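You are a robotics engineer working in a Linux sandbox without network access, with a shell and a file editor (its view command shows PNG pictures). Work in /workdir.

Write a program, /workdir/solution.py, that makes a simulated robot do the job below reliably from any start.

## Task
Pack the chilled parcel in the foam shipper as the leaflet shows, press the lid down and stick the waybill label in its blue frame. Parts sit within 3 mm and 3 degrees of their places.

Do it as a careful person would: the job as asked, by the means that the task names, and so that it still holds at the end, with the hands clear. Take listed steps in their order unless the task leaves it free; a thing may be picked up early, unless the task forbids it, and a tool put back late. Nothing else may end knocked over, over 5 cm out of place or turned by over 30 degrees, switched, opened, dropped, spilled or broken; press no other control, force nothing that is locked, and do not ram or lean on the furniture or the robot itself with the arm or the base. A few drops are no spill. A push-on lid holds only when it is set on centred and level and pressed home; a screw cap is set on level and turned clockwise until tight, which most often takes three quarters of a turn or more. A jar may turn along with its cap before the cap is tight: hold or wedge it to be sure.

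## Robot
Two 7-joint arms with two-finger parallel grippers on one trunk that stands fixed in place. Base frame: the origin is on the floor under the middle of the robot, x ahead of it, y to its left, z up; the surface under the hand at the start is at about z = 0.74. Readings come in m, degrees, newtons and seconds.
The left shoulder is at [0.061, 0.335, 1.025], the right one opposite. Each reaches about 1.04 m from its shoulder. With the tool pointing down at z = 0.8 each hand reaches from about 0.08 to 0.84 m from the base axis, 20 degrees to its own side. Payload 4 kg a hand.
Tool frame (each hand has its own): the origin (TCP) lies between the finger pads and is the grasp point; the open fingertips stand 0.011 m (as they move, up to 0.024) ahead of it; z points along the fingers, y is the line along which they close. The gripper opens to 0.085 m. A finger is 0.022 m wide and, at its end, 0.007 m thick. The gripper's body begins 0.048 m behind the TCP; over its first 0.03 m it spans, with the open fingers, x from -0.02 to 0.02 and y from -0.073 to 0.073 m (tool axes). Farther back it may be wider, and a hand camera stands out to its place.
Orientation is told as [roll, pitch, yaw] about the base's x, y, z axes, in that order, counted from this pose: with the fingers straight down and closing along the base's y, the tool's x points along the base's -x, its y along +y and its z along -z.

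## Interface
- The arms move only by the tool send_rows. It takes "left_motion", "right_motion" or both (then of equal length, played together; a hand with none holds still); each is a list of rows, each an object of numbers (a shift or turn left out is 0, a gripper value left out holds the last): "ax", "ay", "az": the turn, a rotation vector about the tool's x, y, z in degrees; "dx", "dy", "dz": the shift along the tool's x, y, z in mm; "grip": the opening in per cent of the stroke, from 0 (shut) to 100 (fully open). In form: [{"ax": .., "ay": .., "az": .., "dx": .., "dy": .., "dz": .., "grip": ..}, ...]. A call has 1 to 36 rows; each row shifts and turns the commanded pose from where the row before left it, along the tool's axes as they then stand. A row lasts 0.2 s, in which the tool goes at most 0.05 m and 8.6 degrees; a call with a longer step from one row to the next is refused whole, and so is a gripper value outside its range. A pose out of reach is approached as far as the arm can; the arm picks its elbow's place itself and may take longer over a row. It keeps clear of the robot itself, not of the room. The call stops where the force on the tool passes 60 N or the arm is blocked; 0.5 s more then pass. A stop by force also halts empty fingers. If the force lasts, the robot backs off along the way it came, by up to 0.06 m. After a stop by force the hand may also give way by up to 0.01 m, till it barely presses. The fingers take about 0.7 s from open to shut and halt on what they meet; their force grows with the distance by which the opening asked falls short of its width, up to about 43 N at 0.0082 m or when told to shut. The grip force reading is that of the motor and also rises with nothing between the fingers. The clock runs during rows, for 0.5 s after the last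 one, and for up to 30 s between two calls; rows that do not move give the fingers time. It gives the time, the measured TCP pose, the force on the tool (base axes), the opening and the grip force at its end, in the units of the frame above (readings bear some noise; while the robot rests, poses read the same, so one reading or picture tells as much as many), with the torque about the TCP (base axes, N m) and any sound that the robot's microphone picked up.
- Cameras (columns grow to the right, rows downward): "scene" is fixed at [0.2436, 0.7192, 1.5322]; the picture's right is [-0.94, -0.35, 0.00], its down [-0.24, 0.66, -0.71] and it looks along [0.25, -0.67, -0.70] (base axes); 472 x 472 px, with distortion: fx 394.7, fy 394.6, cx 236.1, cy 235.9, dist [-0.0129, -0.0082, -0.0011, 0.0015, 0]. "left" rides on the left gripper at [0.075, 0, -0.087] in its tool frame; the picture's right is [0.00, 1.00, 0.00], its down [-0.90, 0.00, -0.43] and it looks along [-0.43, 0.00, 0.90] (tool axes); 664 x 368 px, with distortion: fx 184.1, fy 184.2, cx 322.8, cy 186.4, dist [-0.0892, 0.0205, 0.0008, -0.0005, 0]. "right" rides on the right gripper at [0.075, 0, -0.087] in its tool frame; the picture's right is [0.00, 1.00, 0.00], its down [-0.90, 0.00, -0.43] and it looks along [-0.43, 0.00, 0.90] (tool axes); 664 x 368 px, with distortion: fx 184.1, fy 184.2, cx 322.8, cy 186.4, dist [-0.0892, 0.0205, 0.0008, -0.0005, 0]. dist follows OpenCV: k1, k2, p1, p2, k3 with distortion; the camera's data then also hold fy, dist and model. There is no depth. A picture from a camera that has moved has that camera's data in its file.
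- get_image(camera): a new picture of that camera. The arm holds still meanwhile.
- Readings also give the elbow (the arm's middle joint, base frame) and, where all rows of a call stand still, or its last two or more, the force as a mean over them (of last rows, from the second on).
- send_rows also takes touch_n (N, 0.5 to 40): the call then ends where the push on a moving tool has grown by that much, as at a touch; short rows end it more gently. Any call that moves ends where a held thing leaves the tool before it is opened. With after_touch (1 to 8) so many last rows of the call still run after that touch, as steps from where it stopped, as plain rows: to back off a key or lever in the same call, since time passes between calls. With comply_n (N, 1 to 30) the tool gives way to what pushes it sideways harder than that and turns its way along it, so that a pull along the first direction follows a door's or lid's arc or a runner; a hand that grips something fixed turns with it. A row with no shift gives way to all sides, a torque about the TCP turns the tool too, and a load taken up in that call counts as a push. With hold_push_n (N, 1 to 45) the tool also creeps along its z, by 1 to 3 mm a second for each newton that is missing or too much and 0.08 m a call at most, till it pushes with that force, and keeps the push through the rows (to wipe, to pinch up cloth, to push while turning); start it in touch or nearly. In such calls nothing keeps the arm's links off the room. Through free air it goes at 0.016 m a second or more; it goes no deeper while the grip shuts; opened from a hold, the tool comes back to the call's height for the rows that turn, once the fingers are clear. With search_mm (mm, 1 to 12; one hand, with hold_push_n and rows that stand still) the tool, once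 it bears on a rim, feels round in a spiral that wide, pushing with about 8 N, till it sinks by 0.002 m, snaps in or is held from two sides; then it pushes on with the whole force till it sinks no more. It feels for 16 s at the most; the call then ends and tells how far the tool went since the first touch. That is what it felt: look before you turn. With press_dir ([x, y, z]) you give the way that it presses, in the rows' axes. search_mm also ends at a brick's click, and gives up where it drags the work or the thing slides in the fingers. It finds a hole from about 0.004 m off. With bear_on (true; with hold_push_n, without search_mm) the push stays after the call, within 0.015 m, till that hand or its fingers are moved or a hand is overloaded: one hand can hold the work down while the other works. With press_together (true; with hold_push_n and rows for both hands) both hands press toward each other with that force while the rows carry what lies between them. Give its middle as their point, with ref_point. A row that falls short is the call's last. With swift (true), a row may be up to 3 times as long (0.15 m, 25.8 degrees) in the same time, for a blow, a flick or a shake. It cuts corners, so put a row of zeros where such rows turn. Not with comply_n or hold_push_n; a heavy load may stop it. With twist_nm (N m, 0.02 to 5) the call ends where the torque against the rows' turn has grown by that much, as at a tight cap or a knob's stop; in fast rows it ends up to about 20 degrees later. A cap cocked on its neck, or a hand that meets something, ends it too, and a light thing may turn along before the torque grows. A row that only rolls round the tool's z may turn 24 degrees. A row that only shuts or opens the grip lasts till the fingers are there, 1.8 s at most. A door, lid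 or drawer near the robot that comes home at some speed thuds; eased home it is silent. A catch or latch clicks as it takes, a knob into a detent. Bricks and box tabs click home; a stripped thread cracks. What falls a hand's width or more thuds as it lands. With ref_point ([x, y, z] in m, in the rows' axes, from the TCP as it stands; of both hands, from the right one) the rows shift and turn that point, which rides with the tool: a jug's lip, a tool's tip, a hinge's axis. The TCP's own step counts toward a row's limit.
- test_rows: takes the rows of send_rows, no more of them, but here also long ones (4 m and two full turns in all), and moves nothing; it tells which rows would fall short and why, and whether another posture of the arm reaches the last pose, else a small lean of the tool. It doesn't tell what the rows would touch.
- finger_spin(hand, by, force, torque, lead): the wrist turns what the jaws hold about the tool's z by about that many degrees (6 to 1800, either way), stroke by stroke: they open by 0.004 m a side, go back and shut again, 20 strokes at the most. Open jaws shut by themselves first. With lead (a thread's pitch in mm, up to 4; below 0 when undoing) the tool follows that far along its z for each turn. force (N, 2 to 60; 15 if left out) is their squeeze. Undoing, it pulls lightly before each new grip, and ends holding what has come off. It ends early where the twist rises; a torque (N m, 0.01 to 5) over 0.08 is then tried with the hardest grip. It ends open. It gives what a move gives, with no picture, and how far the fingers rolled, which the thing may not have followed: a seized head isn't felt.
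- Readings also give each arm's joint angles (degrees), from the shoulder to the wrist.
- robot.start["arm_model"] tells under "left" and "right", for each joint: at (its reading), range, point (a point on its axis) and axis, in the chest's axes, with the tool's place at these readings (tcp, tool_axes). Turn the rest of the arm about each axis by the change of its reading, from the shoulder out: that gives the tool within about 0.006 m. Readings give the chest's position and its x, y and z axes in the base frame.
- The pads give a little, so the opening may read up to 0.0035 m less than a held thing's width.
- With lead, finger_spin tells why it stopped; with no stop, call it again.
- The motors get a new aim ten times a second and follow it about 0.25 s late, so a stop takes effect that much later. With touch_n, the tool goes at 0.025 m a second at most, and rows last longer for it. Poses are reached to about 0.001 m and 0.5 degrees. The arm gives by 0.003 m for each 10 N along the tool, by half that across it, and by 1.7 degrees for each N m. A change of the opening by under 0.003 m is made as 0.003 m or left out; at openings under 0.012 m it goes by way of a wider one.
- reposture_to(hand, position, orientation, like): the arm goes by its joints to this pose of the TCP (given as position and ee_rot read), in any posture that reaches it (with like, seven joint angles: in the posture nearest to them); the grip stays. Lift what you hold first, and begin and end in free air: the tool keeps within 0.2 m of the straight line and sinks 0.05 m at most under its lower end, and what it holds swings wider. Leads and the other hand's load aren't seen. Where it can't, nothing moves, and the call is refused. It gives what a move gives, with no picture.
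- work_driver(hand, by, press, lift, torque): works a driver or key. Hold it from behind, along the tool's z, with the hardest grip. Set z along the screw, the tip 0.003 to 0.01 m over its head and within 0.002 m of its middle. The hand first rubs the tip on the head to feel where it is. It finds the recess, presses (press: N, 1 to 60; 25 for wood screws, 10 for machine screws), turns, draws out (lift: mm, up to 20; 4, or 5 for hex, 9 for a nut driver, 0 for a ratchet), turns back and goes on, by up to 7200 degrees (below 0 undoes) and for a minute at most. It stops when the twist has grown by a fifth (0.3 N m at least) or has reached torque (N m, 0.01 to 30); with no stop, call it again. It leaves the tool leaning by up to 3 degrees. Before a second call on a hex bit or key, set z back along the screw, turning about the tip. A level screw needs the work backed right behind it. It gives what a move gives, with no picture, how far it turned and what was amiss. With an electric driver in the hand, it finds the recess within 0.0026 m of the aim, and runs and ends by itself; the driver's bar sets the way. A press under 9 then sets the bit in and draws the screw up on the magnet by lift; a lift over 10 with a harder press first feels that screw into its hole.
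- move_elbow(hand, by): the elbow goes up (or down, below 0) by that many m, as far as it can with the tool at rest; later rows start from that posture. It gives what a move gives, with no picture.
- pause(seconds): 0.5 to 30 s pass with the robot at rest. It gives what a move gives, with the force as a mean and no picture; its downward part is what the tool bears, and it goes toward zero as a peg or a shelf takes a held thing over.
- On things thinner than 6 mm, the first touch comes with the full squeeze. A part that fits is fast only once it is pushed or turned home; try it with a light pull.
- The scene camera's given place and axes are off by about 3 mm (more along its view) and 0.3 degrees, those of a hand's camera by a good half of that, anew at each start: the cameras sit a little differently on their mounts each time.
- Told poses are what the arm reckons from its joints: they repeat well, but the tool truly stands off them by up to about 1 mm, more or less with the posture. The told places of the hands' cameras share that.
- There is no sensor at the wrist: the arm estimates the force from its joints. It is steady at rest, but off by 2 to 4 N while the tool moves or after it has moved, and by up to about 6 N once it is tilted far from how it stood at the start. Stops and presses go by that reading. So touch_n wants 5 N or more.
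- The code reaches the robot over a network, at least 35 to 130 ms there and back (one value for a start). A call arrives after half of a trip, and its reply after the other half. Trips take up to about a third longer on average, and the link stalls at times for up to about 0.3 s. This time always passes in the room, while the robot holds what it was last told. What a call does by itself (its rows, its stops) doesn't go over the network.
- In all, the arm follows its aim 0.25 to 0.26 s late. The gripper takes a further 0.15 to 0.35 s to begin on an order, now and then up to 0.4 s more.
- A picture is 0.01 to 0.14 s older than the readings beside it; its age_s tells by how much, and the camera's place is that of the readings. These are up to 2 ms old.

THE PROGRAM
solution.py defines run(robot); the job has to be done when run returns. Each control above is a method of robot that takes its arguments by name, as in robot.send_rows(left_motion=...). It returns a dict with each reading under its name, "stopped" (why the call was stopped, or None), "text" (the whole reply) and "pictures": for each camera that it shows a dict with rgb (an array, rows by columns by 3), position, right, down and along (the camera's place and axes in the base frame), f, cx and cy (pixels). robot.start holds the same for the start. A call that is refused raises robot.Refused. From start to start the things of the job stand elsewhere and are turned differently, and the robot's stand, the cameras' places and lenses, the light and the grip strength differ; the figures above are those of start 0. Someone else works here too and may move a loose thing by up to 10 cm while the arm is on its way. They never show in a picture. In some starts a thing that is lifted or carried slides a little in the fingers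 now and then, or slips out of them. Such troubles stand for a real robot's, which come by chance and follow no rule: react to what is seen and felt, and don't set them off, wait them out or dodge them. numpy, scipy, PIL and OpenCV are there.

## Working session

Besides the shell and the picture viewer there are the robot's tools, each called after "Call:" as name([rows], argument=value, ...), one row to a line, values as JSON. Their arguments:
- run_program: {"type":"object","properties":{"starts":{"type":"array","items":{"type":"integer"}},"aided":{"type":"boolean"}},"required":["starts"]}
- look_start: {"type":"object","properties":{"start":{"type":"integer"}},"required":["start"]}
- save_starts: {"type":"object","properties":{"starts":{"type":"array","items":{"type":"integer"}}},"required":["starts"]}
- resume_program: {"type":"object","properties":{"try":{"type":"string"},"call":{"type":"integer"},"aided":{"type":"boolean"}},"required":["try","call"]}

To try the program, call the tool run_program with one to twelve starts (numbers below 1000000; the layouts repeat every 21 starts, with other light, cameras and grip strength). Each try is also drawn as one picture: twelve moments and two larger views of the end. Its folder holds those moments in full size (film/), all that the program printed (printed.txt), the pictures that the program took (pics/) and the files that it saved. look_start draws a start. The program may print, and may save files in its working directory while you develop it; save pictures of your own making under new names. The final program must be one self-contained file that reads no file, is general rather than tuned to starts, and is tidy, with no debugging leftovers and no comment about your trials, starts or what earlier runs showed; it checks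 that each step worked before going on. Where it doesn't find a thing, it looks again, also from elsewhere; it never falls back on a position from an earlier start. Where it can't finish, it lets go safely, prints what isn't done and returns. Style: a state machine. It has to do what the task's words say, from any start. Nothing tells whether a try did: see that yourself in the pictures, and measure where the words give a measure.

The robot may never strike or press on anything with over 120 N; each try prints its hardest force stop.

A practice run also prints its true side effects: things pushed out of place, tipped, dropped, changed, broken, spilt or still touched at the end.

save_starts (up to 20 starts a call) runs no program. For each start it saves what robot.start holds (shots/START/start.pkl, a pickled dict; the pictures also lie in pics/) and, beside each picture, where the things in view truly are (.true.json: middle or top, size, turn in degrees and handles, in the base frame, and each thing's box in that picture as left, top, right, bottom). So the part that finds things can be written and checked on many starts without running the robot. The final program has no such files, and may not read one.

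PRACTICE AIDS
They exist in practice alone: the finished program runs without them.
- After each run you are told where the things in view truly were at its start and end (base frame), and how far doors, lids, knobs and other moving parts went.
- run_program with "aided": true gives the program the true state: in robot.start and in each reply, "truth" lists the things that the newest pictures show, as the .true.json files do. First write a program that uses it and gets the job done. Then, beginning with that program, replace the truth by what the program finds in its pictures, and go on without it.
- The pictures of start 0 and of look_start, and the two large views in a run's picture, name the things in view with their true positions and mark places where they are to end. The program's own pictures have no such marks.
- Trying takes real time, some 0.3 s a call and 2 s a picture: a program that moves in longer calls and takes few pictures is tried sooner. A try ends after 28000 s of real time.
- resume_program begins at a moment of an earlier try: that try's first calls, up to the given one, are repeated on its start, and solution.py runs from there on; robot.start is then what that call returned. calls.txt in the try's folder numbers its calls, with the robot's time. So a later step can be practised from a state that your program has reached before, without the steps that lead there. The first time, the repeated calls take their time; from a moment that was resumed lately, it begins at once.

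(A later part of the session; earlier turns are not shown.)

```bash
cd /workdir && wc -l src/*.py && cat src/p05_const.py src/p10_geom.py src/p25_hand.py
```

```text
    16 src/p00_head.py
    13 src/p05_const.py
    92 src/p10_geom.py
    79 src/p20_kin.py
    45 src/p25_hand.py
   119 src/p30_view.py
   197 src/p35_fit.py
   141 src/p40_kinds.py
    90 src/p45_room.py
   241 src/p50_arm.py
   235 src/p60_plan.py
   138 src/p65_label.py
    94 src/p68_find.py
   245 src/p69_fallen.py
   563 src/p70_job.py
  2308 total
# Sizes in metres. A thing's origin is the middle of its underside, its x its long level axis.
TABLE = 0.740
SHIPPER_HALF = (0.1365, 0.078)          # outside of the shipper and of the lid
CAVITY_HALF = (0.119, 0.0605)
CROSS_WALL = 0.093                      # the walls between the bottles' bay and the brick pockets
FLOOR, WALL_TOP, LEDGE, LIP, CAPS = 0.015, 0.042, 0.054, 0.063, 0.093
LID_TOP, HANDLE_TOP = 0.0555, 0.074
HANDLE_AT, HANDLE_HALF = 0.101, (0.011, 0.035)
FRAME_HALF, FRAME_LINE = (0.0745, 0.0555), 0.004
LABEL_HALF, LABEL_LEVEL = (0.065, 0.046), 0.0755
RACK_HALF, RACK_TOP, RACK_SLOTS = (0.099, 0.058), 0.005, (-0.026, 0.012, 0.050)
FULL_OPENING = 0.085
CAMERA_AT = np.array([0.075, 0, -0.087])


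# ---------------------------------------------------------------- geometry

def unit(v):
    v = np.asarray(v, float)
    return v / np.linalg.norm(v, axis=-1, keepdims=True)


def turn(axis, degrees):
    """Rotation matrix of a turn about an axis."""
    return Rotation.from_rotvec(unit(axis) * degrees, degrees=True).as_matrix()


def turn_vector(R):
    """Rotation vector of a matrix, in degrees."""
    return Rotation.from_matrix(R).as_rotvec(degrees=True)


def heading(degrees):
    return np.array([np.cos(np.radians(degrees)), np.sin(np.radians(degrees)), 0.0])


def bearing(v):
    return float(np.degrees(np.arctan2(v[1], v[0])))


def wrap(degrees, period=360.0):
    return (degrees + period / 2) % period - period / 2


class Pose:
    """A rigid frame: its origin p and its axes, the columns of R."""

    def __init__(self, p=(0, 0, 0), R=None):
        self.p = np.array(p, float)
        self.R = np.eye(3) if R is None else np.array(R, float)

    @staticmethod
    def flat(x, y, z, yaw):
        return Pose((x, y, z), turn(UP, yaw))

    def __matmul__(self, other):
        return Pose(self.p + self.R @ other.p, self.R @ other.R)

    def inv(self):
        return Pose(-self.R.T @ self.p, self.R.T)

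    def at(self, points):
        """Own coordinates to outer ones."""
        return np.asarray(points, float) @ self.R.T + self.p

    def local(self, points):
        """Outer coordinates to own ones."""
        return (np.asarray(points, float) - self.p) @ self.R

    def moved(self, shift):
        return Pose(self.p + shift, self.R)

    def raised(self, height):
        return self.moved(UP * height)

    def at_height(self, z):
        return self.raised(z - self.p[2])

    def nudged(self, step):
        """Shifted by step[:3] and turned by step[3:] (radians) about its origin, in outer axes."""
        return Pose(self.p + step[:3], Rotation.from_rotvec(step[3:6]).as_matrix() @ self.R)

    def angle_to(self, other):
        return float(np.linalg.norm(turn_vector(self.R.T @ other.R)))

    @property
    def yaw(self):
        return bearing(self.R[:, 0])

    @property
    def tilt(self):
        return float(np.degrees(np.arccos(np.clip(self.R[2, 2], -1, 1))))


def apart(a, b):
    """The level distance between two poses."""
    return float(np.hypot(*(a.p - b.p)[:2]))


def hand_axes(camera_side, pitch=0.0, lean=0.0):
    """Tool axes: fingers down with the camera toward the bearing camera_side, then swung toward the
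    camera's side by pitch (about the closing line) and toward the tool's y by lean."""
    x = heading(camera_side)
    R = np.column_stack([x, np.cross(-UP, x), -UP])
    return R @ turn((0, 1, 0), pitch) @ turn((-1, 0, 0), lean)


# ---------------------------------------------------------------- the hand's shape

def box_corners(x, y, z):
    return np.array([(a, b, c) for a in x for b in y for c in z], float)


def circle(radius, z, count=28):
    return np.array([radius * heading(360 * (k + 0.5) / count) + z * UP for k in range(count)])


def tip_ahead(opening):
    """How far the fingertips stand ahead of the TCP: they swing forward as they shut."""
    return np.sqrt(0.05715 ** 2 - (opening / 2 - 0.005) ** 2) - 0.0325


def fingertips(spot, axes):
    """The tool's pose at which the shut fingertips, pitched or not, just touch a level face at this spot."""
    return Pose(spot - tip_ahead(0) * axes[:, 2] + 0.011 * np.sign(round(axes[2, 0], 2)) * axes[:, 0], axes)


def finger_sections(opening):
    """Cross sections of one finger from its tip back to the palm, each as four corners in tool axes."""
    y, tip = opening / 2, tip_ahead(opening)
    rows = [(tip, y, y + 0.007, 0.011), (tip - 0.019, y, y + 0.010, 0.011), (tip - 0.036, y, y + 0.016, 0.014),
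            (tip - 0.050, 0.6 * y, y + 0.030, 0.020), (-0.062, 0.0, 0.054 + 0.45 * y, 0.020),
            (-0.085, 0.0, 0.054 + 0.45 * y, 0.020)]
    return [box_corners((-x, x), (inner, outer), (z,)) for z, inner, outer, x in rows]


@functools.lru_cache(maxsize=None)
def hand_points(opening):
    """Points over the fingers, palm, wrist and camera in tool axes, for checking the room around them."""
    s = finger_sections(opening)
    finger = np.vstack([a + (b - a) * t for a, b in zip(s, s[1:]) for t in (0, 0.33, 0.67)] + s[-1:])
    finger = np.vstack([finger, finger * [0, 1, 1]])
    return np.vstack([finger, finger * [1, -1, 1]]
                     + [circle(r, -z, 12) for z, r in ((0.085, 0.038), (0.12, 0.044), (0.17, 0.047),
                                                       (0.22, 0.047), (0.27, 0.047), (0.32, 0.05))]
                     + [box_corners((0.058,), (-0.02, 0.02), (-0.092,)),
                        box_corners((0.092,), (-0.02, 0.02), (-0.076,)),
                        box_corners((0.106,), (-0.02, 0.02), (-0.105,)),
                        box_corners((0.085,), (-0.046, 0, 0.046), (-0.150, -0.185)),
                        box_corners((-0.062,), (-0.025, 0.025), (-0.090, -0.135))])
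```

```bash
cd /workdir && cat src/p68_find.py src/p69_fallen.py
```

```text
# ---------------------------------------------------------------- finding things

STOCK = {LID: 1, LABEL: 1, CHILLI: 4, HONEY: 2, BRICK: 4, LONG_DIVIDER: 1, SHORT_DIVIDER: 2}
DIVIDERS = (LONG_DIVIDER, SHORT_DIVIDER)
BENCH = (0.22, 0.96, -0.68, 0.60)
CROWDED = 0.35                          # the share of its edges that a part still shows among its like


def around(pose, radius):
    return pose.p[0] - radius, pose.p[0] + radius, pose.p[1] - radius, pose.p[1] + radius


def racked(rack, views):
    """Fits of the dividers that stand in a rack at this pose."""
    fits = [(kind, Fit(kind.shape, rack @ Pose((0, slot, RACK_TOP)), views, reaches=(4, 2, 2)))
            for kind, slot in zip((LONG_DIVIDER, SHORT_DIVIDER, SHORT_DIVIDER), RACK_SLOTS)]
    return [(kind, fit) for kind, fit in fits if fit.good(0.3)]


def find_rack(views):
    """The pose of the divider rack, or None."""
    poses = [Fit(RACK.shape, pose, views, reaches=(8, 4, 2, 2)).pose
             for pose, score in RACK.spot(views, BENCH, 4) if score > 0.55]
    poses = [pose if pose.R[0, 1] < 0 else pose @ Pose.flat(0, 0, 0, 180) for pose in poses]
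    return max(poses, key=lambda pose: sum(fit.share for _, fit in racked(pose, views)), default=None)


def spot_shipper(views):
    """The rough pose of the open shipper, which the lid resembles, or None."""
    lids = [fit.pose for fit in LID.find(views, BENCH) if fit.good(0.5)]
    spots = [pose for pose, score in SHIPPER.spot(views, BENCH, 3)
             if score > 0.35 and not any(apart(pose, lid) < 0.08 for lid in lids)]
    return spots[0] if spots else None


def sight_shipper(room, views, guesses=()):
    """Notes where these views show the shipper, or its lid once that is on: about where it was, or near
    one of the guesses. Tells whether they show it."""
    shipper, lid = room.one(SHIPPER), room.at(LID_PLACE)
    top, fits = lid or shipper, []
    for guess in [top.pose] + [top.likeliest(guess) for guess in guesses]:
        contents = [guess.at(top.pose.local(thing.corners())) for thing in room.things if thing.place and not lid]
        fits.append(Fit(top.kind.shape, guess, [view.without(contents) for view in views], reaches=(7, 4, 2, 2)))
    fit = max(fits, key=lambda fit: fit.share * fit.good())
    if fit.good(0.72):
        room.move(shipper, Pose.flat(*fit.pose.p[:2], TABLE, fit.pose.yaw))
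    return fit.good(0.72)


def find_lid(views, last):
    """The pose of the lid, which may lie tilted on other things, near its last pose; or None."""
    guesses = [last] + [pose for base in (0, 0.03, LEDGE, 0.075)
                        for pose, _ in LID.spot(views, around(last, 0.16), 1, TABLE + base)]
    fits = [Fit(LID.shape, pose @ Pose(R=turn((1, 0, 0), lean)), views, 2 * ANYHOW, reaches=(14, 10, 7, 4, 2, 2))
            for pose in guesses for lean in (0, 12, -12)]
    fit = max(fits, key=lambda fit: fit.share * fit.good())
    return fit.pose if fit.good(0.6) else None


def locate(room, thing, views, radius=0.14):
    """Notes where these views show a loose thing and its like nearby. Tells whether they show the thing."""
    kind = thing.kind
    if kind in DIVIDERS or room.in_shipper(thing.pose):
        fit = Fit(kind.top_shape, thing.pose, views, reaches=(6, 3, 2))
        if fit.good(CROWDED):
            room.move(thing, fit.pose)
        if fit.good(CROWDED) or kind in DIVIDERS:
            return fit.good(CROWDED)
    loose = room.loose(kind)
    fits = [fit for fit in kind.find(views, around(thing.pose, radius), len(loose) + 1, [thing.pose])
            if fit.good() and not room.in_shipper(fit.pose)]
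    for other, fit in sorted(itertools.product(loose, fits), key=lambda pair: apart(pair[0].pose, pair[1].pose)):
        if other in loose and fit in fits and apart(other.pose, fit.pose) < (1.5 * radius if other is thing else 0.02):
            room.move(other, fit.pose)
            loose.remove(other)
            fits.remove(fit)
    return thing not in loose


def stands_packed(thing, view):
    """Tells whether this view shows a packed part in its place."""
    fit = Fit(thing.kind.top_shape, thing.pose, [view], reaches=(6, 3, 2))
    return fit.good(CROWDED) and apart(fit.pose, thing.pose) < 0.004


def align_on_finger(view, tool, opening):
    """Corrects a view's camera by where it shows the other hand's finger against the divider that this holds."""
    finger = np.vstack(finger_sections(opening)[:2]) * [1, np.sign(tool.local(view.camera.p)[1]), 1]
    sideways = freedoms(("shift", tool.R[:, 0], 0.003))
    fit = Fit(lambda eye: [silhouette("blue", [finger], eye, 0.002)], tool, [view], sideways)
    if fit.good(0.35):
        view.camera = view.camera.moved(tool.p - fit.pose.p)


# ---------------------------------------------------------------- finding what has fallen

def skin(pieces, count=600):
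    """Points spread evenly over convex pieces, and their outward normals, as long as the area that each stands for."""
    hulls = [spatial.ConvexHull(piece) for piece in pieces]
    a, b, c = np.vstack([hull.points[hull.simplices] for hull in hulls]).transpose(1, 0, 2)
    areas = np.r_[0, np.cumsum(np.linalg.norm(np.cross(b - a, c - a), axis=1) / 2)]
    share, face = np.modf(np.interp(np.arange(0.5, count) / count * areas[-1], areas, np.arange(len(areas))))
    face, mix = face.astype(int), (np.arange(count) * 0.618034 % 1)[:, None]
    points = a[face] + np.sqrt(share)[:, None] * ((b - a)[face] * mix + (c - a)[face] * (1 - mix))
    return points, np.vstack([hull.equations[:, :3] for hull in hulls])[face] * areas[-1] / count


class Look:
    """How a kind of part looks however it lies: its convex pieces, the mask of its colour, and the marks
    on it, which are dark in the picture plane `plane` and tell its top from its bottom."""

    # The search's rounds: how many poses go on, their steps in metres, the pictures' blur, every which point counts.
    ROUNDS = ((400, 0.012, 3, 7), (120, 0.006, 2, 5), (40, 0.003, 1, 3), (12, 0.0012, 0.5, 1), (4, 0.0005, 0.5, 1))

    def __init__(self, kind, pieces, mask, plane, marks):
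        self.kind, self.mask, self.plane, self.middle = kind, mask, plane, UP * kind.height / 2
        self.marks = np.array(marks) - self.middle
        points, normals = skin(pieces)
        coloured = spatial.distance.cdist(points, marks).min(1) > (0.004 if kind.period else 0.012)
        self.points, self.normals = points[coloured] - self.middle, normals[coloured]
        self.levers = np.sqrt(self.points.var(0).sum() - self.points.var(0))

    def evidence(self, view, bare, known):
        """For each pixel: 1 if it shows the colour and no known thing explains that, -1 if the part can't be there,
        and about 0 where it may be hidden."""
        alike = [t.corners() for t in known if t.kind in LOOKS and LOOKS[t.kind].mask == self.mask]
        mask = view.plane(self.mask)
        return view.without(alike).clear * (mask - (1 - mask) * (0.25 + 0.75 * bare.clear))

    def overlaps(self, sights, centres, turns, every):
        """For each view and pose: the evidence summed over the part's picture, and that picture's area."""
        points = centres[:, None] + self.points[::every] @ turns.transpose(0, 2, 1)
        normals = self.normals[::every] @ turns.transpose(0, 2, 1)
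        sunk, sums = (np.minimum(points[..., 2].min(1) - TABLE, 0) / 0.01) ** 2, []
        for view, evidence in sights:
            rays = view.camera.p - points
            weights = np.maximum((rays * normals).sum(-1), 0) / np.linalg.norm(rays, axis=-1) ** 3
            values = view.sample(evidence, view.project(points)) - sunk[:, None]
            sums.append(((weights * values).sum(1), weights.sum(1)))
        return np.array(sums).transpose(1, 0, 2)

    def find(self, views, room, area, sought=None):
        """The pose of such a part in the area, or None. The things in the room are known, but for the sought one."""
        known = [thing for thing in room.things if thing is not sought]
        cover = [t.pose.at(body.corners) for t in known if t.kind is not RACK for body in t.kind.bodies
                 if body.corners[:, 2].max() > FLOOR]
        bare = [view.without(cover) for view in views]
        rng, maps = np.random.default_rng(0), [self.evidence(*pair, known) for pair in zip(views, bare)]
        grid = np.mgrid[area[0]:area[1]:0.008, area[2]:area[3]:0.008, TABLE:TABLE + 0.11:10j].reshape(3, -1).T
        columns, blurred = grid.reshape(-1, 10, 3), [cv2.GaussianBlur(image.clip(0), (0, 0), 4) for image in maps]
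        votes = np.array([view.sample(image, view.project(columns)) for view, image in zip(views, blurred)])
        votes = (votes.sum(0) - votes.max(0)).ravel() ** 3 + 1e-12
        centres = grid[rng.choice(len(grid), 1500, p=votes / votes.sum())]
        turns = Rotation.random(1500, rng).as_matrix()
        for keep, step, blur, every in self.ROUNDS:
            sights = [(view, cv2.GaussianBlur(image, (0, 0), blur)) for view, image in zip(views, maps)]
            best = self.overlaps(sights, centres, turns, every)[0].sum(0)
            order = np.argsort(-best)[:keep]
            centres, turns, best = centres[order], turns[order], best[order]
            for _ in range(60):
                steps = step * rng.normal(size=(keep, 6)) * (rng.random((keep, 6)) < 0.5)
                tried = (np.clip(centres + steps[:, :3], grid[0], grid[-1] + 0.02 * UP),
                         turns @ Rotation.from_rotvec(steps[:, 3:] / self.levers).as_matrix())
                score = self.overlaps(sights, *tried, every)[0].sum(0)
                better = score > best
                centres[better], turns[better], best[better] = tried[0][better], tried[1][better], score[better]
        k = np.argmax(best)
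        found = Pose(centres[k], turns[k])
        shown = np.sort(np.divide(*self.overlaps(sights, centres, turns, 1)[..., k]))
        if shown[-2] < 0.12 or room.gaps(found.at(self.points), sought).min() > 0.012:
            return None
        ways = [found @ Pose(R=turn((1, 0, 0), flip)) for flip in (0, 180)[:2 if self.kind.period else 1]]
        found = min(ways, key=lambda way: self.marks_brightness(way, bare) - 20 * way.R[2, 2])
        return self.at_rest(found @ Pose(-self.middle))

    def marks_brightness(self, middle, views):
        """How bright the spots are at which the marks would be, above all in the views where nothing can hide them."""
        samples = []
        for view in views:
            uv = view.project(middle.at(self.marks[self.marks[:, 1] * middle.local(view.camera.p)[1] >= 0]))
            samples.append((view.sample(view.plane(self.plane), uv), view.sample(view.clear, uv) + 0.02))
        values, weights = np.hstack(samples)
        return np.average(values, weights=weights)

    def at_rest(self, pose):
        """The pose, laid flat on the table if it nearly is. A bottle is turned so that its y is level."""
        R, middle = pose.R, pose.at(self.middle)
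        if not self.kind.period:
            R = R @ turn(UP, bearing(R[2]))
        up = np.round(R[2])
        flat = Pose(R=R @ Rotation.align_vectors([unit(R[2])], [unit(up)])[0].as_matrix())
        heights = flat.at(self.kind.corners - self.middle)[:, 2]
        if np.linalg.norm(R[2] - up) < 0.15 and middle[2] + heights.min() < TABLE + 0.005:
            R, middle[2] = flat.R, TABLE - heights.min()
        return Pose(middle, R) @ Pose(-self.middle)


def card_look(kind, slots, bottom):
    """A divider's marks are its slots, which begin at the height `bottom`."""
    marks = [(x, 0, bottom + z) for x in slots for z in np.arange(0.002, 0.02, 0.002)]
    return Look(kind, [kind.corners], "is card", "brown", marks)


WHOLE_BOTTLE = [BOTTLE_PIECES[0], np.vstack([BOTTLE_PIECES[1], circle(0.026, 0)])]
LOOKS = {
    CHILLI: Look(CHILLI, WHOLE_BOTTLE, "is red", "red", circle(0.026, 0.022)),
    HONEY: Look(HONEY, WHOLE_BOTTLE, "is yellow", "yellow", circle(0.026, 0.022)),
    BRICK: Look(BRICK, BRICK_PIECES, "is ice", "blue",
                np.mgrid[-0.012:0.012:7j, -0.0095:0.0095:2j, 0.044:0.056:5j].reshape(3, -1).T),
    LONG_DIVIDER: card_look(LONG_DIVIDER, (-0.030, 0.030), 0.022),
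    SHORT_DIVIDER: card_look(SHORT_DIVIDER, (0.0,), 0.0),
}


# ---------------------------------------------------------------- taking up what has fallen

def card_holds(stations):
    xs = sorted({side * x for x in stations for side in SIDES})
    return [((0, 1, 0), 0.003, [(x, 0, 0.026) for x in xs]), ((0, 0, 1), 0.044, [(x, 0, 0.022) for x in xs])]


# The lines across which a part can be pinched, each with its width there and the spots to pinch.
BOTTLE_HOLDS = [(heading(side), 0.052, [(0, 0, 0.015), (0, 0, 0.028)]) for side in range(0, 180, 30)]
HOLDS = {
    CHILLI: BOTTLE_HOLDS,
    HONEY: BOTTLE_HOLDS,
    BRICK: [((1, 0, 0), 0.055, [(0, 0, 0.012), (0, 0, 0.022)]),
            ((0, 1, 0), 0.019, [(x, 0, 0.014) for x in (-0.014, 0, 0.014)])],
    LONG_DIVIDER: card_holds((0, 0.05, 0.066, 0.078)),
    SHORT_DIVIDER: card_holds((0.015, 0.032, 0.047)),
}


def pinches(thing):
    """Grasps of a fallen part. The fingers come from as straight above as the line across it allows, pitched about
    that line and leaning from it, and reach past it by their bite."""
    down = -thing.pose.R[2]
    for across, width, spots in HOLDS[thing.kind]:
        leans = (0, 14, -14, 26, -26) if thing.kind in DIVIDERS else (0,)
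        for y, spot, lean, pitch, bite in itertools.product(np.outer(SIDES, across), spots, leans,
                                                            (0, 20, -20, 40, -40), (0.012, 0.006, 0.002)):
            if abs(down @ y) > 0.92:
                break
            z = unit(down - (down @ y) * y)
            axes = np.column_stack([np.cross(y, z), y, z])
            reach = bite + width / 2 * abs(np.sin(np.radians(lean))) - 0.011 * abs(np.sin(np.radians(pitch)))
            tool = Pose(spot, axes) @ Pose(reach * UP, turn((0, 1, 0), pitch)) @ Pose(-tip_ahead(width) * UP)
            askew = Pose(spot, turn(axes[:, 0], lean)) @ Pose(-np.array(spot))
            tool, tipped = (tool, askew) if width < 0.01 else (askew @ tool, Pose())
            cost = 300 * (0.012 - bite) + (pitch / 20) ** 2 + (lean / 10) ** 2 + 30 * np.linalg.norm(spot[0])
            yield Grasp(tool, width, width + 0.017, width + 0.011, 0.04, cost, tipped)


def hands_apart(held, taken):
    """The least gap between a hand that has a part in one grasp and a hand that comes to take it in another."""
    holder = held.tool.at(np.vstack([hand_points(held.release) - back * UP for back in (0, 0.01)]))
    taker = taken.tool.at(np.vstack([hand_points(taken.opening) - back * UP for back in (0, 0.01, 0.03)]))
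    return spatial.distance.cdist(holder, taker).min()


def meeting(room, giving, taking):
    """The part's pose in which one plan's hand best passes it to the other's, and the effort of both."""
    plans, thing = (giving, taking), giving.thing
    square = Rotation.align_vectors([(0.2, -0.7 * plan.arm.kinematics.outward, -0.7) for plan in plans],
                                    [plan.grasp.tool.R[:, 2] for plan in plans])[0]
    options = []
    for x, *angles in itertools.product((0.46, 0.56), (0, 25, -25), (0, -25, -50, 25), (0, 30, -30)):
        pose = Pose((x, 0, 0.96), (Rotation.from_euler("xyz", angles, degrees=True) * square).as_matrix())
        pose = pose @ Pose(-UP * thing.kind.height / 2)
        cost = sum(effort(room, plan.arm, pose @ plan.grasp.tool, plan.grasp.opening, thing) for plan in plans)
        options.append((cost, pose))
    for cost, pose in sorted(options, key=first)[:6]:
        body = giving.arm.body(pose @ giving.grasp.tool, giving.release)
        coming = pose @ taking.grasp.tool @ Pose(-0.09 * UP)
        if np.isfinite(cost + taking.arm.crowding(coming, taking.grasp.opening, [body])):
            return cost, pose
    return np.inf, None


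def rescue_plan(room, arms, thing, target, place):
    """The easiest way to pack a fallen part: in the grasp that takes it up, or else with the other hand. Or None."""
    grasps = [grasp for grasp in pinches(thing)
              if room.gaps(grasp.on(thing).at(hand_points(grasp.width)), thing, 0.001).min() > -0.0025]
    direct = best_plan(room, arms, thing, GRASPS[thing.kind] + grasps, target, place)
    if direct or len(arms) < 2:
        return direct
    picks = [Plan(arm, thing, grasp, None, 0, grasp.cost + pick_effort(room, arm, thing, grasp))
             for arm in arms for grasp in grasps]
    puts = [plan for arm in arms for grasp in GRASPS[thing.kind] if not grasp.tipped.tilt
            for plan in [best_put(room, arm, thing, grasp, target, place)] if np.isfinite(plan.cost)]
    pairs = sorted(((pick.cost + put.cost, pick, put) for pick in picks for put in puts
                    if np.isfinite(pick.cost) and pick.arm is not put.arm), key=first)
    pairs, options = (pair for pair in pairs if hands_apart(pair[1].grasp, pair[2].grasp) > 0.015), []
    for cost, pick, put in itertools.islice(pairs, 24):
        extra, pose = meeting(room, pick, put)
        options.append((cost + extra, pick, put, pose))
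    cost, pick, put, pose = min(options, key=first, default=(np.inf, None, None, None))
    if not np.isfinite(cost):
        return None
    pick.place, pick.sequel = Place(thing.kind, pose, packed=False), put
    return pick


def free_shifts(room, thing):
    """The level shifts by which a fallen part can be slid, each with a cost that is low where it then lies free."""
    look, middle = LOOKS[thing.kind], thing.middle()
    points = thing.pose.at(look.points[::3] + look.middle)
    least = min(room.gaps(points, thing).min(), 0) - 0.002
    ends = middle + np.outer(SIDES, thing.pose.R[:, 0]) * max(thing.kind.size - 0.03, 0)
    ends[:, 2] = TABLE + 0.01
    for side in range(0, 360, 15):
        for shift in np.outer(np.arange(0.01, 0.17, 0.01), heading(thing.pose.yaw + side)):
            if room.gaps(points + shift, thing).min() < least:
                break
            free = max(room.gaps(end[None] + shift, thing, 0.07)[1:].min() for end in ends)
            yield 30 * np.linalg.norm(shift) - 400 * free + 200 * max(abs(middle[0] + shift[0] - 0.52) - 0.18, 0), shift


def drag_plan(room, arms, thing):
    """How to slide a fallen part to where it lies freer: the arm, its pose with the fingertips on the part or on the
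    table behind a divider's end, and the level shift. Or None."""
    look, middle, kind = LOOKS[thing.kind], thing.middle(), thing.kind
    tops = thing.pose.at(look.points + look.middle)[unit(look.normals) @ thing.pose.R[2] > 0.7]
    tops = sorted(((150 * np.hypot(*(top - middle)[:2]), top, 0 * UP) for top in tops), key=first)
    behind = [(4, np.r_[thing.pose.at((-side * (kind.size + 0.016), 0, z))[:2], TABLE], side * thing.pose.R[:, 0])
              for side in SIDES for z in (0.005, 0.022, 0.039) if kind in DIVIDERS]
    shifts, options = sorted(free_shifts(room, thing), key=first), []
    for (cost, spot, way), arm in itertools.product(tops[::len(tops) // 8 + 1] + behind, arms):
        strain = functools.partial(effort, room, arm, opening=0.0, thing=thing, least_gap=-0.001)
        pads = [fingertips(spot, hand_axes(thing.pose.yaw + side, pitch))
                for side in range(0, 360, 30) for pitch in (0, 25, 45)]
        pads = sorted(((strain(pad) + 20 * pad.R[2, 2], pad) for pad in pads), key=first)[:4]
        ways = [(more, shift + 0.01 * way) for more, shift in shifts if unit(shift) @ way >= 0.98 * way.any()][:12]
        options += [(cost + pad_cost + more + max(strain(pad.moved(t * shift)) for t in (0.5, 1)), arm, pad, shift)
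                    for pad_cost, pad in pads if np.isfinite(pad_cost) for more, shift in ways]
    best = min(options, key=first, default=(np.inf,))
    return best[1:] if np.isfinite(best[0]) else None
```

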